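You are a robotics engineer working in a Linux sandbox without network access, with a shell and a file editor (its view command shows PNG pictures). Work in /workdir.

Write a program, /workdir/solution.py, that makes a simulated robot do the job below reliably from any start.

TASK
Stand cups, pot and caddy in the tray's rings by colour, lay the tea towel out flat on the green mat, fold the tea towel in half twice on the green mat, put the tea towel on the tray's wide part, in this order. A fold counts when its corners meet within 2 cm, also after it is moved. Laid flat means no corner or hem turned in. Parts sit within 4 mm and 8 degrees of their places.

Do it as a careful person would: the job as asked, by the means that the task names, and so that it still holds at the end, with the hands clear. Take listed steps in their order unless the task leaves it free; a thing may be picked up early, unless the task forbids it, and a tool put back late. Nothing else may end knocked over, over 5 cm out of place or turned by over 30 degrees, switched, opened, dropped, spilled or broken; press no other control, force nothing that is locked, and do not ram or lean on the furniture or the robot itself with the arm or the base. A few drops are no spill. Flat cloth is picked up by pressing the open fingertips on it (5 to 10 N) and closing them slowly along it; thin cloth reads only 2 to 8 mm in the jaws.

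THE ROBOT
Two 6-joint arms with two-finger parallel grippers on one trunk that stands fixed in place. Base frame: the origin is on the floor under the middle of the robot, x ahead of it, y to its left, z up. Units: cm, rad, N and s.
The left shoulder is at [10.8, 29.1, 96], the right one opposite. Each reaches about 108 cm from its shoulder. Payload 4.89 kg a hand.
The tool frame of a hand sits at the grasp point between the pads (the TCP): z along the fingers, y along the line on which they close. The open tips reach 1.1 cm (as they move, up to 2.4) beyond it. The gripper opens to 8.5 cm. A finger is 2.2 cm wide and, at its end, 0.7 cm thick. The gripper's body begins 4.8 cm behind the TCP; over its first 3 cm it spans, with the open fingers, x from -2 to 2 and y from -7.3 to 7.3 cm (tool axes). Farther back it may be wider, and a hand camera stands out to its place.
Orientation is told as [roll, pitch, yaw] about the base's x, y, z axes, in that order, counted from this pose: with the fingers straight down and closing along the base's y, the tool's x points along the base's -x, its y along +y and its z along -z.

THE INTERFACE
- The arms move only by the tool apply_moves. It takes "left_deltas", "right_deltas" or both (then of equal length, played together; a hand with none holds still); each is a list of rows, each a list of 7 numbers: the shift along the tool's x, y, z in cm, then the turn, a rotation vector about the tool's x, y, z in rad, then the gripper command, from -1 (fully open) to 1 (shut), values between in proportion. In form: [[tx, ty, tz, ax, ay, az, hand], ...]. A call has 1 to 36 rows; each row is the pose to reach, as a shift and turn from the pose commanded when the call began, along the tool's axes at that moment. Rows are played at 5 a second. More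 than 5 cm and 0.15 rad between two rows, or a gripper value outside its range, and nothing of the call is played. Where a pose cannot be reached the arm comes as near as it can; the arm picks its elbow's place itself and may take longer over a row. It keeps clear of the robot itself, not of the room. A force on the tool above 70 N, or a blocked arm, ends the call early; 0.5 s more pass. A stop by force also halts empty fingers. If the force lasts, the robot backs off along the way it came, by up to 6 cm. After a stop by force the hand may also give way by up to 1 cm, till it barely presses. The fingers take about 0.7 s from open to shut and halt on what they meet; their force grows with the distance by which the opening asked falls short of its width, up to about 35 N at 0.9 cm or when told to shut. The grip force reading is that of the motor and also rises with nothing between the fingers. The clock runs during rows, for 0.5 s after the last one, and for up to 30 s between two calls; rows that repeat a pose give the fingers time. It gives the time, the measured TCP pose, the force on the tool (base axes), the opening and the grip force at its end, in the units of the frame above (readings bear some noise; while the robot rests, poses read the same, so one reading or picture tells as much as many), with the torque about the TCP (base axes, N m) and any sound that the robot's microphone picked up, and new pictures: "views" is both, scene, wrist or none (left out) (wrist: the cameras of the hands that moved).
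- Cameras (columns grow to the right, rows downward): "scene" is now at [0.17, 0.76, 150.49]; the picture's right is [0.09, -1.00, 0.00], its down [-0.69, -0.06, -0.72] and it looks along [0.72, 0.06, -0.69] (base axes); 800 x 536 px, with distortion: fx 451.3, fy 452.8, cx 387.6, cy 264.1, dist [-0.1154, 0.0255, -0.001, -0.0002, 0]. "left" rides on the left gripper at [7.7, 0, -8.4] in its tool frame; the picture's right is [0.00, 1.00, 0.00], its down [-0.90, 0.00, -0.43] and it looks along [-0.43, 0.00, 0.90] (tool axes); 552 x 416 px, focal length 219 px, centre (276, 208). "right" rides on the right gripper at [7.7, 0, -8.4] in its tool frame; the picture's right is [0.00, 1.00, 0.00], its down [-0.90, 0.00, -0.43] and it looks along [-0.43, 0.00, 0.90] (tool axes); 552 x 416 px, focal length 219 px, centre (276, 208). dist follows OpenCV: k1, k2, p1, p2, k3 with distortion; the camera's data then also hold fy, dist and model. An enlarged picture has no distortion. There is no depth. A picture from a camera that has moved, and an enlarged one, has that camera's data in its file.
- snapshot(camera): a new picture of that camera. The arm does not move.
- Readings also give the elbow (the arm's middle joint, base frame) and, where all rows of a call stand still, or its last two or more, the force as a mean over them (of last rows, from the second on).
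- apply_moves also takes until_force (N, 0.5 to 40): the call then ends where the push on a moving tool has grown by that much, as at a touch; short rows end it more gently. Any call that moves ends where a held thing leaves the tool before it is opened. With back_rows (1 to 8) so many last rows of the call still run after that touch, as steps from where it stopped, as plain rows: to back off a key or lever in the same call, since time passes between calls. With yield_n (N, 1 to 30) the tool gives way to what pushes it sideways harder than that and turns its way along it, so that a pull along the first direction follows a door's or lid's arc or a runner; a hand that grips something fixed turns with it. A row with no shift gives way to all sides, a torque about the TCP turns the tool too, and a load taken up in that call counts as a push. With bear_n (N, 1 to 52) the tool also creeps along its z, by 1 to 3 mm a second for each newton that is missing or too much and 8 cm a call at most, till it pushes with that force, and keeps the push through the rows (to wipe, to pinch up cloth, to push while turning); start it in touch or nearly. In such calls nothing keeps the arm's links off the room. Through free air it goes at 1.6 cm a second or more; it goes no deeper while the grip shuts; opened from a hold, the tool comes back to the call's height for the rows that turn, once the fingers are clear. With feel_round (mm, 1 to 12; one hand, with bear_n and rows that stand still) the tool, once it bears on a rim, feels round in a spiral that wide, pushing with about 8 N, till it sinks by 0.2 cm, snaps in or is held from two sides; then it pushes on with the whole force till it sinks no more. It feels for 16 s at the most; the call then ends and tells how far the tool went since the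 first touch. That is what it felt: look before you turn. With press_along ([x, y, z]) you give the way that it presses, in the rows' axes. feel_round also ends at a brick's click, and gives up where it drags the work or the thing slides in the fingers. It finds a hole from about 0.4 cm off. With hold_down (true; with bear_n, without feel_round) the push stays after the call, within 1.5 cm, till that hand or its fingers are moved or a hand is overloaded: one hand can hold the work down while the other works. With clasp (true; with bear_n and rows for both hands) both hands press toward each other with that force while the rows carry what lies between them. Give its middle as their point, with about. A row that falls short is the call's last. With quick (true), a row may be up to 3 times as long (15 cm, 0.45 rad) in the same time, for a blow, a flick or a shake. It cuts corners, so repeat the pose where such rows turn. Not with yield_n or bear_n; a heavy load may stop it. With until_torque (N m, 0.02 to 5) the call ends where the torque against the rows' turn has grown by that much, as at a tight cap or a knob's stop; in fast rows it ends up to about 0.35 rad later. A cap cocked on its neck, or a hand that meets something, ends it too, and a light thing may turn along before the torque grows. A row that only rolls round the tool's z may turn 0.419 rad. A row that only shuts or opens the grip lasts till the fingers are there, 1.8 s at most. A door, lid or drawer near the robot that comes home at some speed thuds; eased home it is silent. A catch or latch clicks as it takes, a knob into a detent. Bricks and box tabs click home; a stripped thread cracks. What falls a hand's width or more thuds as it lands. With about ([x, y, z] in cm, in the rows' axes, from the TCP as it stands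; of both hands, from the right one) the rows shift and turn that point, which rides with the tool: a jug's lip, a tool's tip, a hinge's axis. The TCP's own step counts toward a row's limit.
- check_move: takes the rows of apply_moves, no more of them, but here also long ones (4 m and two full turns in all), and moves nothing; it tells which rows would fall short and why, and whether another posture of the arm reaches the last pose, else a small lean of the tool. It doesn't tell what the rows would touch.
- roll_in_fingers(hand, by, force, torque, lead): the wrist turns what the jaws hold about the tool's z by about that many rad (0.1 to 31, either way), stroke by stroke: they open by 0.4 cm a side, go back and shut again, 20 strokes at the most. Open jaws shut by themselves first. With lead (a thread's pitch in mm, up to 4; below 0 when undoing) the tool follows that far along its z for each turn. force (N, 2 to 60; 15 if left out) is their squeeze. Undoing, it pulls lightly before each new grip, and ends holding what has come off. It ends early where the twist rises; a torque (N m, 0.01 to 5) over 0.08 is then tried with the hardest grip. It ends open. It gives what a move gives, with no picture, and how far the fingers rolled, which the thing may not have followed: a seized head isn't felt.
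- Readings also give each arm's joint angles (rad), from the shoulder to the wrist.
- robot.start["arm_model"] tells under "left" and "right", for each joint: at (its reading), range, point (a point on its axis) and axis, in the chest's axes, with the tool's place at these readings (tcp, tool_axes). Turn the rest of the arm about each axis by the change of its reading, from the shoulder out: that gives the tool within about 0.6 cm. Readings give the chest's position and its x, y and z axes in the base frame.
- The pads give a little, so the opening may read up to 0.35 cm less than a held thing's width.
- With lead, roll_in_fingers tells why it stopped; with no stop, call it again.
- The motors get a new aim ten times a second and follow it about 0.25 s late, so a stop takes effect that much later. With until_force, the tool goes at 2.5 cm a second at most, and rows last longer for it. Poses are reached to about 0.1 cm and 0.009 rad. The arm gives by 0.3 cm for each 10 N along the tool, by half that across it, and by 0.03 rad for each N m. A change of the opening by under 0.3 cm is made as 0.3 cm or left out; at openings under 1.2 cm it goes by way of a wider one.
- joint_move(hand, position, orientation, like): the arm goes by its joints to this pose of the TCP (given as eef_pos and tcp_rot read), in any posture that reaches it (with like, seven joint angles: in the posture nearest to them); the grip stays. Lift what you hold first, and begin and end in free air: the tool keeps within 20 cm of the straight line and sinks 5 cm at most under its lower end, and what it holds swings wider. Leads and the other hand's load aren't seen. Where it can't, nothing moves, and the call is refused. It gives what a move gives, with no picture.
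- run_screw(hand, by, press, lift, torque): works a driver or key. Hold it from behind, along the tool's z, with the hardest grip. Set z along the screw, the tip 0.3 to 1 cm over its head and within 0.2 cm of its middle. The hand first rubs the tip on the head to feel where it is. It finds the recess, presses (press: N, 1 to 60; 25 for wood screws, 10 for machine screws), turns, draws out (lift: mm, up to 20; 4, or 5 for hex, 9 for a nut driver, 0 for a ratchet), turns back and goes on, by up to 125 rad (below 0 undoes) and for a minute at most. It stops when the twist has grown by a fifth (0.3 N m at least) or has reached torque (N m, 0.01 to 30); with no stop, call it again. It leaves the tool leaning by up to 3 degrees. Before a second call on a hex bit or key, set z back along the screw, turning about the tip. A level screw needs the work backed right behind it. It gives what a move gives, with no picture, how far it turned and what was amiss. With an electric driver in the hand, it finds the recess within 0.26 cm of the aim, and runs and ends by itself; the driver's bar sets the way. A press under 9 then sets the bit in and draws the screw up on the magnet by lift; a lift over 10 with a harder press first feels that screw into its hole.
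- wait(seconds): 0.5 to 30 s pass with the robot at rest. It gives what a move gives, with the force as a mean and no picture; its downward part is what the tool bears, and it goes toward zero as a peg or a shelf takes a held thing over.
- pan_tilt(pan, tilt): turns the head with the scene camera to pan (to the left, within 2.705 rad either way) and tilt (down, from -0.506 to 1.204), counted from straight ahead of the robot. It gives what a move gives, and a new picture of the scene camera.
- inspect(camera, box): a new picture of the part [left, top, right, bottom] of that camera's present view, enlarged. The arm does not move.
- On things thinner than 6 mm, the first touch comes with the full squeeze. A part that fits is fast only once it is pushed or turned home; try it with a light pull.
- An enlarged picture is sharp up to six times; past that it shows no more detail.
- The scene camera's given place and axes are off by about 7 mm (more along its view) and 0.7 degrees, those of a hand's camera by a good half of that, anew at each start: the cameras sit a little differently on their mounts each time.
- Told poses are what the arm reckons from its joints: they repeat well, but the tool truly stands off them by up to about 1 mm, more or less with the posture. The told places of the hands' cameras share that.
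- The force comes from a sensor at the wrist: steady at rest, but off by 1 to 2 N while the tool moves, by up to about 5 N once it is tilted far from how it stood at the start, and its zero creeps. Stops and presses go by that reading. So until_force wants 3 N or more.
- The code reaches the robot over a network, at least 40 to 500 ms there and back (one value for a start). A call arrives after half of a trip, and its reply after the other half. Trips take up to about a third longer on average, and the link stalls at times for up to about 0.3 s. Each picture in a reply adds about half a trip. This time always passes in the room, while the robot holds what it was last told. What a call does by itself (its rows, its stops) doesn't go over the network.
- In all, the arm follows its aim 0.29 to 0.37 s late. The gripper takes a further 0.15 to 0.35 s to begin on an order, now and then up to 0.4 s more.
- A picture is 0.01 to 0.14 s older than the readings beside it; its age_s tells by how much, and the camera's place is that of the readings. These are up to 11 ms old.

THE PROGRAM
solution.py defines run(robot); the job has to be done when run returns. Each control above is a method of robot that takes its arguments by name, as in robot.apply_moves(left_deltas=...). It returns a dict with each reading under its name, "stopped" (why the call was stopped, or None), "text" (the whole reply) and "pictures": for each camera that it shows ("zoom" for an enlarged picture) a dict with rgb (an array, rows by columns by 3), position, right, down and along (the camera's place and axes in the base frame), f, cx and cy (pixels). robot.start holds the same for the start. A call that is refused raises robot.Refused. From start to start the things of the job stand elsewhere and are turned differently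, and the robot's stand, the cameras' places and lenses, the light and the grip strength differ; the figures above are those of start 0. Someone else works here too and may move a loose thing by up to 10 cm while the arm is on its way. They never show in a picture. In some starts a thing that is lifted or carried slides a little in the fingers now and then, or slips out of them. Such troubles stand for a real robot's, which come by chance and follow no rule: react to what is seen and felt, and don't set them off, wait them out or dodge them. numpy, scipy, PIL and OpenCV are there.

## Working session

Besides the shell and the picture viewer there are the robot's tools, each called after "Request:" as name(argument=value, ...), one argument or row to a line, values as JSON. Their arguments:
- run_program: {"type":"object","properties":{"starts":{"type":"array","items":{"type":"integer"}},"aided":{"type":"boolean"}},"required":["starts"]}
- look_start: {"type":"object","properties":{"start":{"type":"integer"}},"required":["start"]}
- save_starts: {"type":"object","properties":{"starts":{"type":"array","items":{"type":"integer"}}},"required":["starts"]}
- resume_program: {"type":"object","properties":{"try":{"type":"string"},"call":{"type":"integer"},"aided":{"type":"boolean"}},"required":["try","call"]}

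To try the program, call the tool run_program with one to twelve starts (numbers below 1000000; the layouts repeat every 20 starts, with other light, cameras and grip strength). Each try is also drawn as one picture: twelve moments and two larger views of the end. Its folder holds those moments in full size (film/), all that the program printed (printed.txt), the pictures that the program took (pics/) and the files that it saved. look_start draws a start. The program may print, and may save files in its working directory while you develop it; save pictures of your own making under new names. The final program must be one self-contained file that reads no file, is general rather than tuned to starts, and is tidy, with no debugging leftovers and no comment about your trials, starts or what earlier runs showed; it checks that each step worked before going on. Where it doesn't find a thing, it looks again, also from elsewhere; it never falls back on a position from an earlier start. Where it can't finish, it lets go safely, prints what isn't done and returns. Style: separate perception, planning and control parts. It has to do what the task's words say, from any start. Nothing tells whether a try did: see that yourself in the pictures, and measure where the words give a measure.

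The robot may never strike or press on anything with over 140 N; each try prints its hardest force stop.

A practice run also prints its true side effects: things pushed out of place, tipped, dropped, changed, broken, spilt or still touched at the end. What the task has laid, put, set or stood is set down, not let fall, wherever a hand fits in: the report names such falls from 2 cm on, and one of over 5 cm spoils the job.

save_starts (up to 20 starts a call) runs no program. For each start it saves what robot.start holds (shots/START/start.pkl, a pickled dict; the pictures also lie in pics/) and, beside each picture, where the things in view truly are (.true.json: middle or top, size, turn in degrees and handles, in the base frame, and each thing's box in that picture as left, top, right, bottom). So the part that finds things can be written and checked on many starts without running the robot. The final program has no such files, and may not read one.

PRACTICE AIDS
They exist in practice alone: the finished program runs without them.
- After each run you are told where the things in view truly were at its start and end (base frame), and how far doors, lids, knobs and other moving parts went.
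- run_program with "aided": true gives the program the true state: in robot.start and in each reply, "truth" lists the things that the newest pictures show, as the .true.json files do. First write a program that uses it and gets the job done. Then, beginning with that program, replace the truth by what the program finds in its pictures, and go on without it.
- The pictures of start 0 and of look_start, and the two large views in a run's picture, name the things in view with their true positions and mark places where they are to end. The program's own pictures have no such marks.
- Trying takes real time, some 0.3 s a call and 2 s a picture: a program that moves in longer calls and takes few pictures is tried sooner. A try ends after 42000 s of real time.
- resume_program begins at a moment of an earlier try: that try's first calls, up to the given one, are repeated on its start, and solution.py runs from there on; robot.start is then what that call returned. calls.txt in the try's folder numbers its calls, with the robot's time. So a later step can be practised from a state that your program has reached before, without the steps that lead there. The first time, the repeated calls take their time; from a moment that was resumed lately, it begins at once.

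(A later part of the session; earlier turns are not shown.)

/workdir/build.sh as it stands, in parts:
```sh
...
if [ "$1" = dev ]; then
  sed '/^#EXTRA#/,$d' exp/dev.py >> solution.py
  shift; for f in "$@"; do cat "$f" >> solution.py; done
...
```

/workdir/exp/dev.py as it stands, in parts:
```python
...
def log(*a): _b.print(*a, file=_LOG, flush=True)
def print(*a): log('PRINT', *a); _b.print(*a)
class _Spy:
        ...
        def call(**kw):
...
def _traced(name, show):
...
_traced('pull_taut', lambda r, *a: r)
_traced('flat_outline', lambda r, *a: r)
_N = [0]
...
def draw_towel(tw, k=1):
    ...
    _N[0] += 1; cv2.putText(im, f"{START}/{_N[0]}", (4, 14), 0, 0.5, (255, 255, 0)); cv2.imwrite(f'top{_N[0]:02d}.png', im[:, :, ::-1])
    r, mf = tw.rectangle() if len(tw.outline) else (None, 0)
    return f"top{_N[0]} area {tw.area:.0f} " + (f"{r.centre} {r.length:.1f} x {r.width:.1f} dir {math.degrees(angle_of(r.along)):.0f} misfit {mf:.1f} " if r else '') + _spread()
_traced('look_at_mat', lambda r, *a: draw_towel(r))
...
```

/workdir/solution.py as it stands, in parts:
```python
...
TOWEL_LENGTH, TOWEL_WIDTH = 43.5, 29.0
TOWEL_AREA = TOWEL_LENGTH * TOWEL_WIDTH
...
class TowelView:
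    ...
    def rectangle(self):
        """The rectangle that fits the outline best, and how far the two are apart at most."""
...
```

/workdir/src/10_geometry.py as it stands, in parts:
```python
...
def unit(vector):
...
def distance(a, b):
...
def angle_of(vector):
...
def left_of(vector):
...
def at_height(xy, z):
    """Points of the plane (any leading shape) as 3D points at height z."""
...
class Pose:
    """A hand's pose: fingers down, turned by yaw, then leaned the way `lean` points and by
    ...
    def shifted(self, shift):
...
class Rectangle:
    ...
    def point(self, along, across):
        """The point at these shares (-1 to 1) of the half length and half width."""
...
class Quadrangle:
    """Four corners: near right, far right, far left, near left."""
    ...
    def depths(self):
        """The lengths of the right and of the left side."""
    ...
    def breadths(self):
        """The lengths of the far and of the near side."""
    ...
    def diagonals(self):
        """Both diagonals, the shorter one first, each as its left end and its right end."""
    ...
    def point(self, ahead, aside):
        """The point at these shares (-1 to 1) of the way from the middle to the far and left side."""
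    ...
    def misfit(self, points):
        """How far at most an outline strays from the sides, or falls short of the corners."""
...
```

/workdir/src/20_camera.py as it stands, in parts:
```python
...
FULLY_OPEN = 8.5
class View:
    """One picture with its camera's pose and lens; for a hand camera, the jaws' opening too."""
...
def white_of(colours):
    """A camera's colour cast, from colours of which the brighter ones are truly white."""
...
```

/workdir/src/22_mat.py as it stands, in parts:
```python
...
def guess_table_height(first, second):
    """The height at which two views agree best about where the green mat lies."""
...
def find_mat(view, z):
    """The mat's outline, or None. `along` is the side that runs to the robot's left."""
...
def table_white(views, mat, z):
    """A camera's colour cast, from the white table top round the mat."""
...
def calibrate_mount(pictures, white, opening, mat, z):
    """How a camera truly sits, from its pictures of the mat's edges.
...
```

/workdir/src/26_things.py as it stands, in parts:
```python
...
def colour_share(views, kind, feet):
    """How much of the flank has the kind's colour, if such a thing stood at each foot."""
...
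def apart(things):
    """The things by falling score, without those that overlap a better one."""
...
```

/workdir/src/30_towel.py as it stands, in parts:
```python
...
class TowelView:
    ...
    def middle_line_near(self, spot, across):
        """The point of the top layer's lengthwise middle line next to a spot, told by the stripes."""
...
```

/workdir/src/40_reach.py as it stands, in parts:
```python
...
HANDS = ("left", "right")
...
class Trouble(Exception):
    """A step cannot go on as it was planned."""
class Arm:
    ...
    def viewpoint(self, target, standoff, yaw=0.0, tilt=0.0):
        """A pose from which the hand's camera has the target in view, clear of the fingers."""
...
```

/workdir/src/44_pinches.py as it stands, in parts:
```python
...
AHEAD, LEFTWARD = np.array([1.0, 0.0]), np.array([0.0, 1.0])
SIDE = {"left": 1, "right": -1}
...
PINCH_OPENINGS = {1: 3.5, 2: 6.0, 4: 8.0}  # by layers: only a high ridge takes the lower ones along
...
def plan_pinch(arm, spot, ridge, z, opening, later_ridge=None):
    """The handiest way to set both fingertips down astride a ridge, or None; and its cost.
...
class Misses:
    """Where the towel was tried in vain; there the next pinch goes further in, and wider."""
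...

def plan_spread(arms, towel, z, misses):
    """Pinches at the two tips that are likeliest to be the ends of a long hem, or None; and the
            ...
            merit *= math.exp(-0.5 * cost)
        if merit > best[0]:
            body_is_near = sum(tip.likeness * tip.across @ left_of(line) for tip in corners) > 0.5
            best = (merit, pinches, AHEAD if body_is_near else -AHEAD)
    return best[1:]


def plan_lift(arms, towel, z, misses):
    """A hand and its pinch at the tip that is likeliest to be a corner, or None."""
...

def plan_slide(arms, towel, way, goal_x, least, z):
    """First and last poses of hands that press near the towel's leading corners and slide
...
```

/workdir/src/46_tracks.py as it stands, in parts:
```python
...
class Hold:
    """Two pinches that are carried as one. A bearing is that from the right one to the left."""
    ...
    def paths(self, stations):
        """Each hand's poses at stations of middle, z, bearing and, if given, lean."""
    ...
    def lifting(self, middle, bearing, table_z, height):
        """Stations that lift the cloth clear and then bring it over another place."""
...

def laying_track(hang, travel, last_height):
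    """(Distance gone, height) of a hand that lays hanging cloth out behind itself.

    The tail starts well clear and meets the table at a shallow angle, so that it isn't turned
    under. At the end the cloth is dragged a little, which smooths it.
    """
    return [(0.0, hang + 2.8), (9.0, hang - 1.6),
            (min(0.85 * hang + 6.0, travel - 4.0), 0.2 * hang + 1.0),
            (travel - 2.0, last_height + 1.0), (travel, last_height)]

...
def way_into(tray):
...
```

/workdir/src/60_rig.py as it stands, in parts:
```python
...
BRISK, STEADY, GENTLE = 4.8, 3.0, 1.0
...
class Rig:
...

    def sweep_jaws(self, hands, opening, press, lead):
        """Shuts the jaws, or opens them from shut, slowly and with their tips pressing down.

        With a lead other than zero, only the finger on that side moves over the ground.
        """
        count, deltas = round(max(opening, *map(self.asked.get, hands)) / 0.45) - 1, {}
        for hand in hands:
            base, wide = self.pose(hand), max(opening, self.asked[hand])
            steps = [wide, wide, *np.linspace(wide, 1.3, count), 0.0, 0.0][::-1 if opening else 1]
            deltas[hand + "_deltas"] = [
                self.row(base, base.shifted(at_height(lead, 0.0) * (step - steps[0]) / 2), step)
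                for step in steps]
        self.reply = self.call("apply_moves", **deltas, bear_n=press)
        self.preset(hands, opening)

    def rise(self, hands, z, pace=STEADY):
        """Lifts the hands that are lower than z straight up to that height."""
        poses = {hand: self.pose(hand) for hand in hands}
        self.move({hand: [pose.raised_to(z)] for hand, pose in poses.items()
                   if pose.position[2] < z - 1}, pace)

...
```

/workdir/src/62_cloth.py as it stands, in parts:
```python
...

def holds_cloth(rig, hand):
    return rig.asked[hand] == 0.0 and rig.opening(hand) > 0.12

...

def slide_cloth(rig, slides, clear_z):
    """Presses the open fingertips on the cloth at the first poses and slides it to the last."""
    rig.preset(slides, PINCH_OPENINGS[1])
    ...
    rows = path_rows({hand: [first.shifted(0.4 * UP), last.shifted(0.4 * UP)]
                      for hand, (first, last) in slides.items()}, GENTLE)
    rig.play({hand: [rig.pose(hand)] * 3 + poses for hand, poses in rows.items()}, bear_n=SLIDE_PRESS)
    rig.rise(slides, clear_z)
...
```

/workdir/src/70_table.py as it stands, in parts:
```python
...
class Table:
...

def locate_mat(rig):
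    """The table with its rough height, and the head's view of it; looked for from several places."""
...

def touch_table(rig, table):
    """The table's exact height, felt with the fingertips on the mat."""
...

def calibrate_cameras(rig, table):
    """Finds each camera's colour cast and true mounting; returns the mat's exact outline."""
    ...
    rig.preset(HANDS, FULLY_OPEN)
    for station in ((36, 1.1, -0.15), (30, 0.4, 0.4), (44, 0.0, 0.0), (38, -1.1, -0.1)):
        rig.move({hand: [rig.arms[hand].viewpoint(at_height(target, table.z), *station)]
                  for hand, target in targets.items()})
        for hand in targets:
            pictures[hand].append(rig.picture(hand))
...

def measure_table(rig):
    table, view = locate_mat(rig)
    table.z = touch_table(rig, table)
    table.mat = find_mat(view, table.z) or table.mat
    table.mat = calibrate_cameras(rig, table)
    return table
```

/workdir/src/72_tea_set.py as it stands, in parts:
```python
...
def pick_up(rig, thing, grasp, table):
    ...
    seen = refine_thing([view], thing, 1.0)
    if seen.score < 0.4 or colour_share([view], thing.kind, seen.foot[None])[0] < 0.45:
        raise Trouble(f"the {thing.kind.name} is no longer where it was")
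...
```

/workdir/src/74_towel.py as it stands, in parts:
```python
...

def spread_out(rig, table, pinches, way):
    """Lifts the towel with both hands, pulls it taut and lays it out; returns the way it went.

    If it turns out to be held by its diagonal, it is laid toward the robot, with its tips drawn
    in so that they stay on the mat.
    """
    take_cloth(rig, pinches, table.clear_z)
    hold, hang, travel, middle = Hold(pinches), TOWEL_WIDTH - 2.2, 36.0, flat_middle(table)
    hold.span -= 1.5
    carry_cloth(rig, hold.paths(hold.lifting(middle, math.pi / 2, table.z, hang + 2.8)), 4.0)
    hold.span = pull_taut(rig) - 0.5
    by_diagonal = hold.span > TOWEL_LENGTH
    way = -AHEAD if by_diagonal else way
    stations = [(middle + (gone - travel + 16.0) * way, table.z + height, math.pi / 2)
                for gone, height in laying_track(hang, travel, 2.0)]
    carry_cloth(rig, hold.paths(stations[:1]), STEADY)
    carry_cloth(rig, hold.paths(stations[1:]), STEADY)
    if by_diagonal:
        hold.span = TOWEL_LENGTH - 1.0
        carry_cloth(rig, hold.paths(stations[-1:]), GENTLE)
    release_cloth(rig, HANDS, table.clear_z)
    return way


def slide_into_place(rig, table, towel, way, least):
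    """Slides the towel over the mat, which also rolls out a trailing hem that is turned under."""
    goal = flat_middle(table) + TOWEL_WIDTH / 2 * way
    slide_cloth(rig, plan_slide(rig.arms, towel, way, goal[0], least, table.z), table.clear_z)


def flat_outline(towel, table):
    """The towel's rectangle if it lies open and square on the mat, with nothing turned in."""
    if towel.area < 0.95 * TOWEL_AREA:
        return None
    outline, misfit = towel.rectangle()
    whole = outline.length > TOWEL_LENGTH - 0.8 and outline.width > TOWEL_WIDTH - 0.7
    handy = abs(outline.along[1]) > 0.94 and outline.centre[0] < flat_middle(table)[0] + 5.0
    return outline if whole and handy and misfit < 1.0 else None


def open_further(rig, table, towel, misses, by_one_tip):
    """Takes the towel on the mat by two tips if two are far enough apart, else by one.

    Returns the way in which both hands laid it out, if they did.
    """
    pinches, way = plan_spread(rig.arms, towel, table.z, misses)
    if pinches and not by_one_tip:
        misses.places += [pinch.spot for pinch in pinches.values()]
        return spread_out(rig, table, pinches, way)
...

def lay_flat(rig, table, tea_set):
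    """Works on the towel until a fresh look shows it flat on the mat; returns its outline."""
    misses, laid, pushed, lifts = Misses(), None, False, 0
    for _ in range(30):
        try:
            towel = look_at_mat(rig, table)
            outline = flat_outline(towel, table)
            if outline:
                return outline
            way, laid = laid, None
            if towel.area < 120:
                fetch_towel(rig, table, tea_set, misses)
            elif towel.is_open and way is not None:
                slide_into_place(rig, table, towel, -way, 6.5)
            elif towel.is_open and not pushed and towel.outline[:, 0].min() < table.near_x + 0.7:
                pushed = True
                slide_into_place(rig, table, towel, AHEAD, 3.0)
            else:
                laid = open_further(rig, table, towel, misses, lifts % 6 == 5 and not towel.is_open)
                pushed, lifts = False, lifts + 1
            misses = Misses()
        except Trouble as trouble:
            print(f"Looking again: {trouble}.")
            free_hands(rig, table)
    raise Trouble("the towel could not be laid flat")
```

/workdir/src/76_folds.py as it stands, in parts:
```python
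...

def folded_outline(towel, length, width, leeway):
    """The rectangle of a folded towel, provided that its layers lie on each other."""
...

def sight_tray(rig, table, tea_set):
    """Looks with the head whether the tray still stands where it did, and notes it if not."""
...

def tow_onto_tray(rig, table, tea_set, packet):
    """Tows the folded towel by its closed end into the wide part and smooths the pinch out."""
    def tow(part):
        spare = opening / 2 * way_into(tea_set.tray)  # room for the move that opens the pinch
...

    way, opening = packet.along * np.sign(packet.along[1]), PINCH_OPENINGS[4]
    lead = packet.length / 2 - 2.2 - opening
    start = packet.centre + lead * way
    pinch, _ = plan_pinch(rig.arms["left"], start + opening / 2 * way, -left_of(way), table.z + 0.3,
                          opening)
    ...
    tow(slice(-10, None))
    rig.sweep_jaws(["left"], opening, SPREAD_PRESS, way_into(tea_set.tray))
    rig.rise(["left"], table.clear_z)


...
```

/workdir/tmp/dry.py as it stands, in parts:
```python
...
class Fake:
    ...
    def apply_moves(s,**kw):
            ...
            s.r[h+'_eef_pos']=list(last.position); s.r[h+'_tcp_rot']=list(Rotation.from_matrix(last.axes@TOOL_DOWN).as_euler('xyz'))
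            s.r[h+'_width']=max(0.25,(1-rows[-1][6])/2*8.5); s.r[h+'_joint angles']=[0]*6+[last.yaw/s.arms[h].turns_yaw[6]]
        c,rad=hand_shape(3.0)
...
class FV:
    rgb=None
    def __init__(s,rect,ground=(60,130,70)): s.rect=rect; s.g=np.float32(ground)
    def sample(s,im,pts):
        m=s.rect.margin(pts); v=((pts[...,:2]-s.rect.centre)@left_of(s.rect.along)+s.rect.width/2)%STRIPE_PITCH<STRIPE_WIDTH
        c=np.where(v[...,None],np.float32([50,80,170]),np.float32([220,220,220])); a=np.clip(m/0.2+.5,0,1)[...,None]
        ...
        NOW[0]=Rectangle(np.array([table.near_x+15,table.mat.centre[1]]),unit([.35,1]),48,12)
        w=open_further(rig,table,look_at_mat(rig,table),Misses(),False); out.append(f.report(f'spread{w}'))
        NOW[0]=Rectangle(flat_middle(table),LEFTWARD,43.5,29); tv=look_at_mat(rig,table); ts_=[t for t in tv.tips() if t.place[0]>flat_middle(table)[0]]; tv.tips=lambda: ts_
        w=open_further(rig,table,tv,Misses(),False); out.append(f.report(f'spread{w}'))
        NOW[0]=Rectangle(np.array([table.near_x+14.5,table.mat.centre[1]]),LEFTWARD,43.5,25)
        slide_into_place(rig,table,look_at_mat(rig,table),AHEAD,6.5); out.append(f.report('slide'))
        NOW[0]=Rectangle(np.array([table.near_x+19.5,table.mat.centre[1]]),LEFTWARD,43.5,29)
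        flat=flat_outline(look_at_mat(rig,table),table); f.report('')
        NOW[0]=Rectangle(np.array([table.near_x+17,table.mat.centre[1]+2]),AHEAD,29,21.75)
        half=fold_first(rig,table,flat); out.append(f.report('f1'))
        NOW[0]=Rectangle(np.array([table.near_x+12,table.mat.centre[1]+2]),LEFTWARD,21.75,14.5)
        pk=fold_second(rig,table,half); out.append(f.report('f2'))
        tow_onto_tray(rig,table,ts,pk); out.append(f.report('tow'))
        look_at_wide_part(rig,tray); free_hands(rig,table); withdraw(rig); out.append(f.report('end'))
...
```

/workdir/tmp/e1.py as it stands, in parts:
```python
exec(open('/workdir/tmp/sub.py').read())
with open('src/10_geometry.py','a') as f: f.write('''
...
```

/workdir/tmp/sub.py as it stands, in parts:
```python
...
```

```bash
cd /workdir; cat > tmp/e2.py <<'E'
exec(open('/workdir/tmp/sub.py').read())
# ---------- planning
sub('src/44_pinches.py',
 ('def plan_spread(arms, towel, z, misses):','def plan_spread(arms, towel, z, misses, shunned_way):'),
 ('''        if merit > best[0]:
            body_is_near = sum(tip.likeness * tip.across @ left_of(line) for tip in corners) > 0.5
            best = (merit, pinches, AHEAD if body_is_near else -AHEAD)
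''','''        body_is_near = sum(tip.likeness * tip.across @ left_of(line) for tip in corners) > 0.5
        way = AHEAD if body_is_near else -AHEAD
        merit *= 0.3 if way @ shunned_way > 0.5 else 1.0
        if merit > best[0]:
            best = (merit, pinches, way)
'''))
cut('src/44_pinches.py','def plan_slide(','','''def plan_stroke(arm, spot, shift, z):
    """First and last pose of a hand that presses on the towel at a spot and shifts it."""
    ends = at_height([spot, spot + shift], 0.0)
    farther = max(ends, key=lambda end: distance(end[:2], arm.base[:2]))
    pinch, _ = plan_pinch(arm, farther[:2], AHEAD, z, PINCH_OPENINGS[1])
    if pinch is None:
        raise Trouble("the towel's far side is out of reach")
    return [pinch.pose.shifted(end - farther) for end in ends]


def plan_slide(arms, towel, way, goal_x, least, z):
    """Strokes that slide the towel's leading corners the given way, to goal_x but at least so far."""
    inside = towel.top.grid[towel.depth > 2.7]
    spots = {hand: inside[np.argmax(inside @ (way + SIDE[hand] * LEFTWARD))] for hand in HANDS}
    if spots["left"][1] - spots["right"][1] < 20:
        raise Trouble("the towel offers no two corners to slide it by")
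    wanted = np.array([(goal_x - spot[0]) * way[0] - 2.7 for spot in spots.values()])
    shifts = np.clip(wanted.mean(), least, 12.0) + np.clip(wanted - wanted.mean(), -2.0, 2.0)
    return {hand: plan_stroke(arms[hand], spots[hand], shift * way, z)
            for hand, shift in zip(HANDS, shifts)}


def plan_squaring(arms, outline, z):
    """Strokes that draw the ends of a skewed towel's shorter diagonal apart."""
    ends = outline.diagonals[0]
    way = unit(ends[0] - ends[1])
    return {hand: plan_stroke(arms[hand], end - SIDE[hand] * 5.0 * way,
                              SIDE[hand] * (outline.skew / 4 + 0.3) * way, z)
            for hand, end in zip(HANDS, ends)}


def plan_crease(arms, ends, z, layers):
    """Pinches near the ends of a crease that is to be; the first end is the left hand's."""
    way, pinches = unit(ends[0] - ends[1]), {}
    for hand, end in zip(HANDS, ends):
        ridge = -SIDE[hand] * way if abs(way[1]) > 0.7 else way * np.sign(way[0])
        spot = end - SIDE[hand] * (1.6 + 0.2 * layers) * way
        pinches[hand], _ = plan_pinch(arms[hand], spot, ridge, z, PINCH_OPENINGS[layers])
    if not all(pinches.values()):
        raise Trouble("the towel's middle line is out of reach")
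    return pinches


def second_crease(towel):
    """The ends of the line on which a half-folded towel is to be creased, the left one first;
    and how far the lower layer lies beyond the upper one at the open end."""
    half = towel.quadrangle
    across = unit(half.point(1, 0) - half.point(-1, 0))
    first, second = (towel.middle_line_near(half.point(0, aside), across) for aside in (0.55, -0.75))
    way = unit(first - second)
    ends = [first + (half.point(0, aside) - first) @ way * way for aside in (1, -1)]
    return ends, 2 * (half.point(0, -1) - ends[1]) @ across
''')
sub('src/46_tracks.py',
 ('def laying_track(hang, travel, last_height):','def laying_track(hang, travel, last_height, glide=9.0):'),
 ('''    The tail starts well clear and meets the table at a shallow angle, so that it isn't turned
    under. At the end the cloth is dragged a little, which smooths it.
''','''    The tail starts well clear and glides onto the table at a shallow angle, so that it isn't
    turned under. At the end the cloth is dragged a little, which smooths it.
'''),
 ('''    return [(0.0, hang + 2.8), (9.0, hang - 1.6),
            (min(0.85 * hang + 6.0, travel - 4.0), 0.2 * hang + 1.0),
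''','''    return [(0.0, hang + 2.8), (glide, hang - 0.3 * glide + 1.1),
            (min(0.85 * hang + 0.67 * glide, travel - 4.0), 0.2 * hang + 1.0),
'''))
# ---------- control
cut('src/60_rig.py','    def sweep_jaws(','    def rise(','''    def sweep_jaws(self, hands, opening, press, lead):
        """Takes the jaws to an opening slowly and with their tips pressing down.

        With a lead other than zero, only the finger on that side moves over the ground.
        """
        for _ in range(3):
            count = round(max(abs(self.opening(hand) - opening) for hand in hands) / 0.45) + 1
            deltas = {}
            for hand in hands:
                base, first = self.pose(hand), min(self.opening(hand), FULLY_OPEN)
                steps = [first] * (5 if opening else 2) + [*np.linspace(first, opening, count), opening]
                deltas[hand + "_deltas"] = [
                    self.row(base, base.shifted(at_height(lead, 0.0) * (max(step, 0.9) - first) / 2),
                             step * (step > 1.25)) for step in steps]
            self.reply = self.call("apply_moves", **deltas, bear_n=press)
            if not self.reply["stopped"]:
                break
        self.preset(hands, opening)

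''')
sub('src/62_cloth.py',
 ('rig.opening(hand) > 0.12','0.06 < rig.opening(hand) < 1.8'),
 ('''def holds_cloth(''','''def smooth_out(rig, hands, opening, clear_z, lead=(0.0, 0.0)):
    """Opens the jaws while their tips press on the cloth, which undoes the pinch's ridge."""
    rig.sweep_jaws(hands, opening, SPREAD_PRESS, lead)
    rig.rise(hands, clear_z)


def holds_cloth('''),
 ('''def slide_cloth(rig, slides, clear_z):
    """Presses the open fingertips on the cloth at the first poses and slides it to the last."""''','''def slide_cloth(rig, slides, clear_z, pace=GENTLE):
    """Presses the open fingertips on the cloth at the first poses and slides it to the last."""'''),
 ('''for hand, (first, last) in slides.items()}, GENTLE)
    rig.play(''','''for hand, (first, last) in slides.items()}, pace)
    rig.play('''))
# ---------- table
cut('src/70_table.py','def locate_mat(','def touch_table','''def locate_mat(rig, variant):
    """The table with its rough height, and the head's view of it."""
    place = ((60.0, -15.0), (68.0, -35.0), (62.0, 0.0))[variant % 3]
    rig.move({"left": [PARKED["left"]], "right": [Pose(at_height(place, 108.0))]})
    from_hand = rig.look("right")
    rig.park(HANDS)
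    if variant:
        rig.turn_head(0.15 * (-1) ** variant, 0.8)
    from_head = rig.look("scene")
    z = guess_table_height(from_head, from_hand)
    mat = z and find_mat(from_head, z)
    if not mat:
        raise Trouble("the green mat was not found")
    return Table(z, mat), from_head


''')
sub('src/70_table.py',
 ('def calibrate_cameras(rig, table):','def calibrate_cameras(rig, table, variant):'),
 ('''    for station in ((36, 1.1, -0.15), (30, 0.4, 0.4), (44, 0.0, 0.0), (38, -1.1, -0.1)):
        rig.move({hand: [rig.arms[hand].viewpoint(at_height(target, table.z), *station)]
                  for hand, target in targets.items()})
''','''    for standoff, yaw, tilt in ((36, 1.1, -0.15), (30, 0.4, 0.4), (44, 0.0, 0.0), (38, -1.1, -0.1)):
        rig.move({hand: [rig.arms[hand].viewpoint(at_height(target, table.z), standoff + 2 * variant,
                                                  yaw, tilt)] for hand, target in targets.items()})
'''))
cut('src/70_table.py','def measure_table(','','''def measure_table(rig):
    """Finds the table and the mat and calibrates the cameras; from other places if need be."""
    for variant in range(4):
        try:
            table, view = locate_mat(rig, variant)
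            table.z = touch_table(rig, table)
            table.mat = find_mat(view, table.z) or table.mat
            table.mat = calibrate_cameras(rig, table, variant)
            return table
        except Trouble as trouble:
            print(f"Looking again: {trouble}.")
            rig.rise(HANDS, PARKED["right"].position[2])
    raise Trouble("the table and the mat could not be measured")
''')
sub('src/72_tea_set.py',
 ('if seen.score < 0.4 or colour_share([view], thing.kind, seen.foot[None])[0] < 0.45:','if seen.score < 0.25 or colour_share([view], thing.kind, seen.foot[None])[0] < 0.15:'))
# ---------- towel
cut('src/74_towel.py','def spread_out(','def open_further(','''def spread_out(rig, table, pinches, way):
    """Lifts the towel with both hands, pulls it taut and lays it out.

    Returns the way it went, or None if it turned out to be held by its diagonal. Then it is laid
    toward the robot, with its tips drawn in so that they stay on the mat.
    """
    take_cloth(rig, pinches, table.clear_z)
    hold, hang, travel, middle = Hold(pinches), TOWEL_WIDTH - 3.4, 38.0, flat_middle(table)
    hold.span -= 1.5
    carry_cloth(rig, hold.paths(hold.lifting(middle, math.pi / 2, table.z, hang + 2.8)), 4.0)
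    hold.span = pull_taut(rig) - 0.5
    by_diagonal = hold.span > TOWEL_LENGTH
    way = -AHEAD if by_diagonal else way
    stations = [(middle + (gone - travel + 16.0) * way, table.z + height, math.pi / 2)
                for gone, height in laying_track(hang, travel, 2.0, 16.0)]
    carry_cloth(rig, hold.paths(stations[:1]), STEADY)
    carry_cloth(rig, hold.paths(stations[1:]), STEADY)
    if by_diagonal:
        hold.span = TOWEL_LENGTH - 1.0
        carry_cloth(rig, hold.paths(stations[-1:]), GENTLE)
    release_cloth(rig, HANDS, table.clear_z)
    return None if by_diagonal else way


def slide_into_place(rig, table, towel, way, least):
    """Slides the towel over the mat, which also rolls out a trailing hem that is turned under."""
    goal = flat_middle(table) + TOWEL_WIDTH / 2 * way
    slide_cloth(rig, plan_slide(rig.arms, towel, way, goal[0], least, table.z), table.clear_z)


def flat_outline(towel, table, leeway):
    """The towel's outline if it lies open and handy on the mat, with nothing turned in."""
    if towel.area < 0.95 * TOWEL_AREA:
        return None
    outline = towel.quadrangle
    lacking = max(TOWEL_WIDTH - outline.depths.min(), TOWEL_LENGTH - outline.breadths.min(),
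                  outline.misfit(towel.outline))
    handy = (unit(outline.point(0, 1) - outline.point(0, -1))[1] > 0.94
             and outline.point(0, 0)[0] < flat_middle(table)[0] + 6.0)
    return outline if lacking < leeway and handy else None


''')
sub('src/74_towel.py',
 ('def open_further(rig, table, towel, misses, by_one_tip):','def open_further(rig, table, towel, misses, ways):'),
 ('''    Returns the way in which both hands laid it out, if they did.
    """
    pinches, way = plan_spread(rig.arms, towel, table.z, misses)
    if pinches and not by_one_tip:
''','''    Returns the way in which both hands laid it out by a hem, if they did. `ways` lists that for
    the lifts so far; what has been tried several times over makes way for something else.
    """
    repeated = [way for way in ways[-2:] if way is not None]
    pinches, way = plan_spread(rig.arms, towel, table.z, misses, sum(repeated, np.zeros(2)) / 3)
    if pinches and (towel.is_open or len(ways) % 6 != 5):
'''))
cut('src/74_towel.py','def lay_flat(','','''def lay_flat(rig, table, tea_set):
    """Works on the towel until a fresh look shows it flat and square; returns its outline."""
    misses, ways, slides, pulls = Misses(), [], [], 0
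    for _ in range(50):
        try:
            towel = look_at_mat(rig, table)
            outline = flat_outline(towel, table, 0.9 if len(ways) < 8 else 1.3)
            if outline and (outline.skew < 0.6 or pulls == 4):
                return outline
            if outline:
                pulls += 1
                slide_cloth(rig, plan_squaring(rig.arms, outline, table.z), table.clear_z, 0.25)
            elif towel.area < 120:
                fetch_towel(rig, table, tea_set, misses)
            elif slides and towel.area > (0.7 if len(slides) == 3 else 0.87) * TOWEL_AREA:
                slide_into_place(rig, table, towel, slides.pop(0), 6.5)
            else:
                slides, pulls = [], 0
                ways.append(open_further(rig, table, towel, misses, ways))
                slides = [] if ways[-1] is None else [-ways[-1], ways[-1], -ways[-1]]
            misses = Misses()
        except Trouble as trouble:
            print(f"Looking again: {trouble}.")
            free_hands(rig, table)
    raise Trouble("the towel could not be laid flat")
''')
cut('src/76_folds.py','def folded_outline(','def sight_tray(','''def check_folded(towel, length, width, leeway):
    """Makes sure that a folded towel's outline is that of layers which lie on each other."""
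    if towel.area < 0.7 * length * width:
        raise Trouble("the towel does not lie as it was folded")
    outline = towel.quadrangle
    shorter, longer = sorted((outline.depths, outline.breadths), key=sum)
    if max(*(longer - length), *(shorter - width), outline.misfit(towel.outline)) > leeway:
        raise Trouble("the folded towel's corners do not meet")


def fold_at(rig, table, pinches, last, way, bearing, hang, lean):
    """Lifts the towel by its pinched crease so that the halves hang together, and lays them out.

    The hands lean with the cloth: round a sharp bend at the fingers, the halves would shift.
    """
    hold, travel = Hold(pinches), hang + 10.5
    hold.span -= 0.2
    first = last - travel * way
    carry_cloth(rig, hold.paths(hold.lifting(first, bearing, table.z, hang + 2.8)), STEADY)
    carry_cloth(rig, hold.paths([
        (first + gone * way, table.z + height, bearing, -lean * min(gone / hang, 1.0) * way)
        for gone, height in laying_track(hang, travel, 1.0 + lean)[1:]]), 2.5)
    release_cloth(rig, HANDS, table.clear_z)


def fold_first(rig, table, flat):
    """Halves the towel's length; the crease ends on the left. Returns a new look at it."""
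    pinches = plan_crease(rig.arms, (flat.point(-1, 0), flat.point(1, 0)), table.z, 1)
    take_cloth(rig, pinches, table.clear_z)
    last = np.array([flat_middle(table)[0] - 1.5, min(FOLD_Y, table.left_y - 6.0)])  # both hands reach
    fold_at(rig, table, pinches, last, LEFTWARD, math.pi, TOWEL_LENGTH / 2 - 0.7, LEANS[0])
    towel = look_at_mat(rig, table)
    check_folded(towel, TOWEL_WIDTH, TOWEL_LENGTH / 2, 1.6)
    return towel


def pinch_both_layers(rig, table, towel):
    """Pinches the half-folded towel on its middle line, till the jaws read two folded layers."""
    for share in (0.25, 0.0, 0.5):
        (closed_end, open_end), offset = second_crease(towel)
        pinches = plan_crease(rig.arms, (closed_end, open_end + share * offset * AHEAD), table.z, 2)
        take_cloth(rig, pinches, table.clear_z)
        if all(0.3 < rig.opening(hand) < 0.8 for hand in HANDS):
            return pinches
        smooth_out(rig, HANDS, PINCH_OPENINGS[2], table.clear_z)
        towel = look_at_mat(rig, table)
        check_folded(towel, TOWEL_WIDTH, TOWEL_LENGTH / 2, 1.6)
    raise Trouble("the fingers do not get both layers of the towel")


def fold_second(rig, table, towel):
    """Halves the towel's width; the crease ends on the near side. Returns a new look at it."""
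    pinches = pinch_both_layers(rig, table, towel)
    last = np.array([table.near_x + 5.5, Hold(pinches).middle[1]])
    fold_at(rig, table, pinches, last, -AHEAD, math.pi / 2, TOWEL_WIDTH / 2 - 2.2, LEANS[1])
    towel = look_at_mat(rig, table)
    check_folded(towel, TOWEL_LENGTH / 2, TOWEL_WIDTH / 2, 2.2)
    return towel


''')
sub('src/76_folds.py',
 ('def check_folded(','FOLD_Y, LEANS = -8.0, [0.6, 0.6]\n\n\ndef check_folded('),
 ('''    way, opening = packet.along * np.sign(packet.along[1]), PINCH_OPENINGS[4]
    lead = packet.length / 2 - 2.2 - opening
    start = packet.centre + lead * way
''','''    way, opening = unit(packet.point(0, 1) - packet.point(0, -1)), PINCH_OPENINGS[4]
    lead = packet.breadths.mean() / 2 - 2.0 - opening
    start = packet.point(0, 0) + lead * way
'''),
 ('''    rig.sweep_jaws(["left"], opening, SPREAD_PRESS, way_into(tea_set.tray))
    rig.rise(["left"], table.clear_z)
''','''    smooth_out(rig, ["left"], opening, table.clear_z, way_into(tea_set.tray))
'''),
 ('''            tow_onto_tray(rig, table, tea_set, packet)
            folded_outline(look_at_wide_part(rig, tea_set.tray), TOWEL_LENGTH / 2, TOWEL_WIDTH / 2, 4.0)
''','''            tow_onto_tray(rig, table, tea_set, packet.quadrangle)
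            check_folded(look_at_wide_part(rig, tea_set.tray), TOWEL_LENGTH / 2, TOWEL_WIDTH / 2, 3.0)
'''))
sub('exp/dev.py',
 ("r, mf = tw.rectangle() if len(tw.outline) else (None, 0)","r = tw.quadrangle if len(tw.outline) and tw.area > 200 else None"),
 ('''f"{r.centre} {r.length:.1f} x {r.width:.1f} dir {math.degrees(angle_of(r.along)):.0f} misfit {mf:.1f} "''','''f"{r.point(0, 0)} d{r.depths} b{r.breadths} skew {r.skew:.1f} dir {math.degrees(angle_of(r.point(0, 1) - r.point(0, -1))):.0f} mf {r.misfit(tw.outline):.1f} "'''),
 ("_traced('flat_outline', lambda r, *a: r)","_traced('second_crease', lambda r, *a: (r[0], round(r[1], 2)))\n_traced('plan_squaring', lambda r, *a: {h: [p.position[:2] for p in v] for h, v in r.items()})"))
E
python3 tmp/e2.py && ./build.sh && sed -n '/def laying_track/,/^def rounded/p' src/46_tracks.py && python3 - <<'E'
exec(open('/workdir/tmp/load.py').read())
print(laying_track(26.0,38,2.0,16.0)); print(laying_track(20.95,31.45,1.6)); print(laying_track(12.5,23,1.6))
# calibration on 35
d='/workdir/runs/022_start35/pics/'
print(open('/workdir/runs/022_start35/log.txt').read()[-1500:])
E
```

```text
2214 solution.py
def laying_track(hang, travel, last_height, glide=9.0):
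    """(Distance gone, height) of a hand that lays hanging cloth out behind itself.

    The tail starts well clear and glides onto the table at a shallow angle, so that it isn't
    turned under. At the end the cloth is dragged a little, which smooths it.
    """
    return [(0.0, hang + 2.8), (glide, hang - 0.3 * glide + 1.1),
            (min(0.85 * hang + 0.67 * glide, travel - 4.0), 0.2 * hang + 1.0),
            (travel - 2.0, last_height + 1.0), (travel, last_height)]


def rounded(corners):
[(0.0, 28.8), (16.0, 22.3), (32.82, 6.2), (36.0, 3.0), (38, 2.0)]
[(0.0, 23.75), (9.0, 19.35), (23.8375, 5.19), (29.45, 2.6), (31.45, 1.6)]
[(0.0, 15.3), (9.0, 10.9), (16.655, 3.5), (21.0, 2.6), (23, 1.6)]
4] w8.52 g0.1 
 15 pic right towel [[68.6, 39.7, 72.1], [62.7, 33.1, 72.1], [71.3, 13.9, 72.1], [61.3, 25.7, 74.1]] 0.2 78.3
 16 pic left towel [[68.6, 39.7, 72.1], [62.7, 33.1, 72.1], [71.3, 13.9, 72.1], [61.3, 25.7, 74.1]] 0.2 78.3
 17 real   92 t  29.7 n11 l [75.57, -3.81, 100.54] [-0.    0.1  -1.09] F[-0.5, -0.4, 0.5] w8.52 g0.1 r [74.28, -34.43, 100.53] [-0.01  0.1  -1.1 ] F[0.1, -0.2, 0.1] w8.52 g0.0 
 18 pic right towel [[68.6, 39.7, 72.1], [62.7, 33.1, 72.1], [71.3, 13.9, 72.1], [61.3, 25.7, 74.1]] 0.2 78.3
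 19 pic left towel [[68.6, 39.7, 72.1], [62.7, 33.1, 72.1], [71.3, 13.9, 72.1], [61.3, 25.7, 74.1]] 0.2 78.3
 20 real  104 t  34.0 n17 l [48.35, 62.16, 104.14] [ 0.    0.   -0.01] F[0.0, -0.1, 0.9] w8.52 g0.1 r [50.01, -49.96, 103.91] [ 0.   -0.   -0.01] F[-0.2, 0.5, -0.3] w8.52 g0.1 
 21 pic scene towel [[68.6, 39.7, 72.1], [62.7, 33.1, 72.1], [71.3, 13.9, 72.1], [61.3, 25.7, 74.1]] 0.2 78.3
   > calibrate_mount (array([ 0.33,  0.08,  0.86,  0.  , -0.  ,  0.  ]), array([ 84.05, -25.18]), inf)
PRINT Stopped: the right camera does not show the mat's edges clearly. Not done: stand cups, pot and caddy in their rings; spread the towel, fold it twice and put it on the tray; make sure that cups, pot and caddy still stand in their rings.
STAGE withdraw after call 21
 22 real  110 t  35.2 n1 l [48.06, 61.94, 104.04] [ 0.   -0.01  0.  ] F[-0.6, -0.2, 0.8] w8.52 g0.0 
 23 real  113 t  36.1 n1 r [49.99, -50.06, 104.05] [ 0. -0.  0.] F[0.4, 0.8, -0.3] w8.52 g0.0 
END real 113
```

```bash
cd /workdir; cat > tmp/t_c35.py <<'E'
exec(open('/workdir/tmp/load.py').read())
for run in ('022_start35','022_start21','022_start30'):
    d=f'/workdir/runs/{run}/pics/'; fs=sorted(glob.glob(d+'*.png'))
    sc=loadpic([f for f in fs if 'scene' in f][1]); view=View(sc,white=white_of(loadpic(d+'000_scene.png')['rgb']))
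    mat=find_mat(view,72.03)
    pics={'right':[loadpic(f) for f in fs if 'right' in f][2:6],'left':[loadpic(f) for f in fs if 'left' in f][1:5],'scene':[loadpic([f for f in fs if 'zoom' in f][0])]}
    for cam,shots in pics.items():
        op=FULLY_OPEN if cam in HANDS else None
        white=table_white([View(s,opening=op) for s in shots],mat,72.03)
        mount,mat,mf=calibrate_mount(shots,white,op,mat,72.03); print(run,cam,white,mount,mat.centre,round(mf,2))
E
python3 tmp/t_c35.py
python3 - <<'E'
exec(open('/workdir/tmp/sub.py').read())
sub('/workdir/tmp/dry.py',
 ("open_further(rig,table,look_at_mat(rig,table),Misses(),False)","open_further(rig,table,look_at_mat(rig,table),Misses(),[])"),
 ("open_further(rig,table,tv,Misses(),False)","open_further(rig,table,tv,Misses(),[])"),
 ("flat=flat_outline(look_at_mat(rig,table),table); f.report('')","flat=flat_outline(look_at_mat(rig,table),table,.9); f.report('')\n        for sg in (1,-1): slide_cloth(rig,plan_squaring(rig.arms,Quadrangle(flat.corners+sg*np.array([[0,0],[0,1],[0,1],[0,0]])),72),table.clear_z,.25)\n        out.append(f.report('sq'))"),
 ("NOW[0]=Rectangle(np.array([table.near_x+19.5,table.mat.centre[1]]),LEFTWARD,43.5,29)","NOW[0]=Rectangle(np.array([table.near_x+23.5,table.mat.centre[1]]),LEFTWARD,43.3,29.4)"),
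 ("NOW[0]=Rectangle(np.array([table.near_x+17,table.mat.centre[1]+2]),AHEAD,29,21.75)","yy=min(FOLD_Y,table.left_y-6)-10; NOW[0]=Rectangle(np.array([table.near_x+17,yy]),AHEAD,29.4,21.75); FV.flip=True"),
 ("NOW[0]=Rectangle(np.array([table.near_x+12,table.mat.centre[1]+2]),LEFTWARD,21.75,14.5)","FV.flip=False; NOW[0]=Rectangle(np.array([table.near_x+10,yy]),LEFTWARD,21.75,14.5)"),
 ("tow_onto_tray(rig,table,ts,pk)","tow_onto_tray(rig,table,ts,pk.quadrangle)"),
 ("    rgb=None\n","    rgb=None; flip=False\n"),
 ("@left_of(s.rect.along)+s.rect.width/2)","@(s.rect.along if s.flip else left_of(s.rect.along))+14.7)"),
 ("max(0.25,","max(0.45,"))
E
python3 tmp/dry.py | cut -c1-420
```

```text
022_start35 right [1.05 1.   0.95] [ 0.25 -0.    0.96  0.    0.    0.  ] [ 83.97 -25.14] 0.12
022_start35 left [1.03 1.01 0.96] [-0.23  0.15 -0.14  0.01  0.   -0.  ] [ 84.07 -25.19] 0.07
022_start35 scene [1.08 1.01 0.91] [ 0.14  0.23  0.14 -0.    0.02  0.  ] [ 84.07 -25.19] 0.06
022_start21 right [1.06 1.01 0.93] [ 0.1  -0.44  0.   -0.   -0.   -0.  ] [ 78.98 -15.19] 0.11
022_start21 left [1.09 1.01 0.89] [-0.15 -0.44 -0.15  0.   -0.01  0.01] [ 78.94 -15.34] 0.09
022_start21 scene [1.09 1.01 0.91] [-0.1   0.07 -0.26 -0.01  0.01 -0.  ] [ 78.94 -15.34] 0.05
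022_start30 right [1.03 1.   0.97] [ 0.31  0.17  0.4  -0.    0.01  0.  ] [ 84.16 -10.22] 0.07
022_start30 left [1.04 1.   0.96] [ 0.2  -0.19  0.78  0.    0.   -0.  ] [ 83.97 -10.05] 0.07
022_start30 scene [1.1  0.99 0.91] [-0.03  0.13 -1.04 -0.01 -0.   -0.01] [ 83.97 -10.05] 0.04
0 | [ 89.  -15.2] | fetch: t26 lean0.44 gap14 low0.3 | spreadNone: t31 lean0.68 gap14 low0.3 | spread[1. 0.]: t30 lean0.50 gap26 low0.3 | slide: t14 lean0.31 gap26 low0.4 | sq: t19 lean0.50 gap23 low0.4 | f1: t25 lean0.60 gap3 low0.3 | f2: t26 lean0.60 gap6 low-0.2 | tow: t32 lean0.12 gap31 low-0.5 | end: t8 lean0.12 gap83 low11.6
1 | [ 79.  -15.2] | fetch: t25 lean0.16 gap8 low0.3 | spreadNone: t31 lean0.32 gap8 low0.3 | spread[1. 0.]: t30 lean0.00 gap26 low0.3 | slide: t14 lean0.00 gap26 low0.4 | sq: t19 lean0.05 gap23 low0.4 | f1: t25 lean0.60 gap3 low0.3 | f2: t26 lean0.60 gap6 low-0.2 | tow: t30 lean0.00 gap26 low-0.5 | end: t6 lean0.00 gap84 low13.2
2 | [ 84.  -15.2] | fetch: t25 lean0.32 gap11 low0.3 | spreadNone: t31 lean0.48 gap11 low0.3 | spread[1. 0.]: t30 lean0.12 gap26 low0.3 | slide: t14 lean0.12 gap26 low0.4 | sq: t19 lean0.25 gap23 low0.4 | f1: t25 lean0.60 gap3 low0.3 | f2: t26 lean0.60 gap6 low-0.2 | tow: t30 lean0.16 gap28 low-0.5 | end: t6 lean0.12 gap85 low13.0
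3 | [ 79.  -15.2] | fetch: t25 lean0.16 gap8 low0.3 | spreadNone: t31 lean0.32 gap8 low0.3 | spread[1. 0.]: t30 lean0.00 gap26 low0.3 | slide: t14 lean0.00 gap26 low0.4 | sq: t19 lean0.05 gap23 low0.4 | f1: t25 lean0.60 gap3 low0.3 | f2: t26 lean0.60 gap6 low-0.2 | tow: t32 lean0.00 gap26 low-0.5 | end: t8 lean0.00 gap88 low12.1
4 | [ 89.  -15.2] | fetch: t26 lean0.44 gap14 low0.3 | spreadNone: t31 lean0.68 gap14 low0.3 | spread[1. 0.]: t30 lean0.50 gap26 low0.3 | slide: t14 lean0.31 gap26 low0.4 | sq: t19 lean0.50 gap23 low0.4 | f1: t25 lean0.60 gap3 low0.3 | f2: t26 lean0.60 gap6 low-0.2 | tow: t32 lean0.20 gap31 low-0.5 | end: t8 lean0.20 gap88 low11.2
5 | [ 84.  -20.2] | fetch: t25 lean0.44 gap8 low0.3 | spreadNone: t32 lean0.56 gap8 low0.3 | spread[1. 0.]: t30 lean0.20 gap26 low0.3 | slide: t14 lean0.19 gap26 low0.4 | sq: t19 lean0.35 gap23 low0.4 | f1: t25 lean0.60 gap3 low0.3 | f2: t26 lean0.60 gap6 low-0.2 | tow: t31 lean0.32 gap28 low-0.5 | end: t6 lean0.08 gap81 low13.1
6 | [ 84.  -20.2] | fetch: t25 lean0.44 gap8 low0.3 | spreadNone: t32 lean0.56 gap8 low0.3 | spread[1. 0.]: t30 lean0.20 gap26 low0.3 | slide: t14 lean0.19 gap26 low0.4 | sq: t19 lean0.35 gap23 low0.4 | f1: t25 lean0.60 gap3 low0.3 | f2: t26 lean0.60 gap6 low-0.2 | tow: t31 lean0.20 gap28 low-0.5 | end: t6 lean0.08 gap80 low13.1
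7 | [ 84.  -20.2] | fetch: t25 lean0.44 gap8 low0.3 | spreadNone: t32 lean0.56 gap8 low0.3 | spread[1. 0.]: t30 lean0.20 gap26 low0.3 | slide: t14 lean0.19 gap26 low0.4 | sq: t19 lean0.35 gap23 low0.4 | f1: t25 lean0.60 gap3 low0.3 | f2: t26 lean0.60 gap6 low-0.2 | tow: t31 lean0.36 gap28 low-0.5 | end: t7 lean0.12 gap81 low13.0
8 | [ 84.  -15.2] | fetch: t25 lean0.32 gap11 low0.3 | spreadNone: t31 lean0.48 gap11 low0.3 | spread[1. 0.]: t30 lean0.12 gap26 low0.3 | slide: t14 lean0.12 gap26 low0.4 | sq: t19 lean0.25 gap23 low0.4 | f1: t25 lean0.60 gap3 low0.3 | f2: t26 lean0.60 gap6 low-0.2 | tow: t30 lean0.16 gap28 low-0.5 | end: t6 lean0.12 gap85 low13.0
9 | [ 84.  -10.2] | fetch: t25 lean0.28 gap14 low0.3 | spreadNone: t31 lean0.44 gap14 low0.3 | spread[1. 0.]: t30 lean0.04 gap26 low0.3 | slide: t14 lean0.04 gap26 low0.4 | sq: t19 lean0.15 gap23 low0.4 | f1: t25 lean0.60 gap2 low0.3 | f2: t26 lean0.60 gap6 low-0.2 | tow: t32 lean0.20 gap28 low-0.5 | end: t6 lean0.08 gap90 low13.1
10 | [ 84.  -10.2] | fetch: t25 lean0.28 gap14 low0.3 | spreadNone: t31 lean0.44 gap14 low0.3 | spread[1. 0.]: t30 lean0.04 gap26 low0.3 | slide: t14 lean0.04 gap26 low0.4 | sq: t19 lean0.15 gap23 low0.4 | f1: t25 lean0.60 gap2 low0.3 | f2: t26 lean0.60 gap6 low-0.2 | tow: t31 lean0.00 gap28 low-0.5 | end: t6 lean0.04 gap89 low13.2
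11 | [ 79.  -15.2] | fetch: t25 lean0.16 gap8 low0.3 | spreadNone: t31 lean0.32 gap8 low0.3 | spread[1. 0.]: t30 lean0.00 gap26 low0.3 | slide: t14 lean0.00 gap26 low0.4 | sq: t19 lean0.05 gap23 low0.4 | f1: t25 lean0.60 gap3 low0.3 | f2: t26 lean0.60 gap6 low-0.2 | tow: t31 lean0.16 gap26 low-0.5 | end: t6 lean0.04 gap86 low13.2
12 | [ 84.  -15.2] | fetch: t25 lean0.32 gap11 low0.3 | spreadNone: t31 lean0.48 gap11 low0.3 | spread[1. 0.]: t30 lean0.12 gap26 low0.3 | slide: t14 lean0.12 gap26 low0.4 | sq: t19 lean0.25 gap23 low0.4 | f1: t25 lean0.60 gap3 low0.3 | f2: t26 lean0.60 gap6 low-0.2 | tow: t30 lean0.00 gap28 low-0.5 | end: t6 lean0.00 gap81 low13.2
13 | [ 84.  -15.2] | fetch: t25 lean0.32 gap11 low0.3 | spreadNone: t31 lean0.48 gap11 low0.3 | spread[1. 0.]: t30 lean0.12 gap26 low0.3 | slide: t14 lean0.12 gap26 low0.4 | sq: t19 lean0.25 gap23 low0.4 | f1: t25 lean0.60 gap3 low0.3 | f2: t26 lean0.60 gap6 low-0.2 | tow: t30 lean0.08 gap28 low-0.5 | end: t6 lean0.08 gap84 low13.1
14 | [ 84.  -20.2] | fetch: t25 lean0.44 gap8 low0.3 | spreadNone: t32 lean0.56 gap8 low0.3 | spread[1. 0.]: t30 lean0.20 gap26 low0.3 | slide: t14 lean0.19 gap26 low0.4 | sq: t19 lean0.35 gap23 low0.4 | f1: t25 lean0.60 gap3 low0.3 | f2: t26 lean0.60 gap6 low-0.2 | tow: t31 lean0.20 gap28 low-0.5 | end: t6 lean0.04 gap82 low13.2
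15 | [ 84.  -25.2] | fetch: t26 lean0.72 gap7 low0.1 | spreadNone: t33 lean0.70 gap7 low0.3 | spread[1. 0.]: t30 lean0.35 gap27 low0.3 | slide: t14 lean0.27 gap27 low0.4 | sq: t19 lean0.50 gap23 low0.4 | f1: t24 lean0.60 gap4 low0.3 | f2: t26 lean0.60 gap6 low-0.2 | tow: t31 lean0.28 gap28 low-0.5 | end: t7 lean0.08 gap76 low13.1
16 | [ 79.  -15.2] | fetch: t25 lean0.16 gap8 low0.3 | spreadNone: t31 lean0.32 gap8 low0.3 | spread[1. 0.]: t30 lean0.00 gap26 low0.3 | slide: t14 lean0.00 gap26 low0.4 | sq: t19 lean0.05 gap23 low0.4 | f1: t25 lean0.60 gap3 low0.3 | f2: t26 lean0.60 gap6 low-0.2 | tow: t33 lean0.04 gap26 low-0.5 | end: t8 lean0.04 gap88 low11.9
17 | [ 84.  -25.2] | fetch: t26 lean0.72 gap7 low0.1 | spreadNone: t33 lean0.70 gap7 low0.3 | spread[1. 0.]: t30 lean0.35 gap27 low0.3 | slide: t14 lean0.27 gap27 low0.4 | sq: t19 lean0.50 gap23 low0.4 | f1: t24 lean0.60 gap4 low0.3 | f2: t26 lean0.60 gap6 low-0.2 | tow: t30 lean0.24 gap28 low-0.5 | end: t9 lean0.24 gap71 low11.0
18 | [ 84.  -20.2] | fetch: t25 lean0.44 gap8 low0.3 | spreadNone: t32 lean0.56 gap8 low0.3 | spread[1. 0.]: t30 lean0.20 gap26 low0.3 | slide: t14 lean0.19 gap26 low0.4 | sq: t19 lean0.35 gap23 low0.4 | f1: t25 lean0.60 gap3 low0.3 | f2: t26 lean0.60 gap6 low-0.2 | tow: t31 lean0.32 gap28 low-0.5 | end: t7 lean0.12 gap81 low12.9
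19 | [ 79.  -15.2] | fetch: t25 lean0.16 gap8 low0.3 | spreadNone: t31 lean0.32 gap8 low0.3 | spread[1. 0.]: t30 lean0.00 gap26 low0.3 | slide: t14 lean0.00 gap26 low0.4 | sq: t19 lean0.05 gap23 low0.4 | f1: t25 lean0.60 gap3 low0.3 | f2: t26 lean0.60 gap6 low-0.2 | tow: t30 lean0.00 gap26 low-0.5 | end: t6 lean0.00 gap84 low13.2
```

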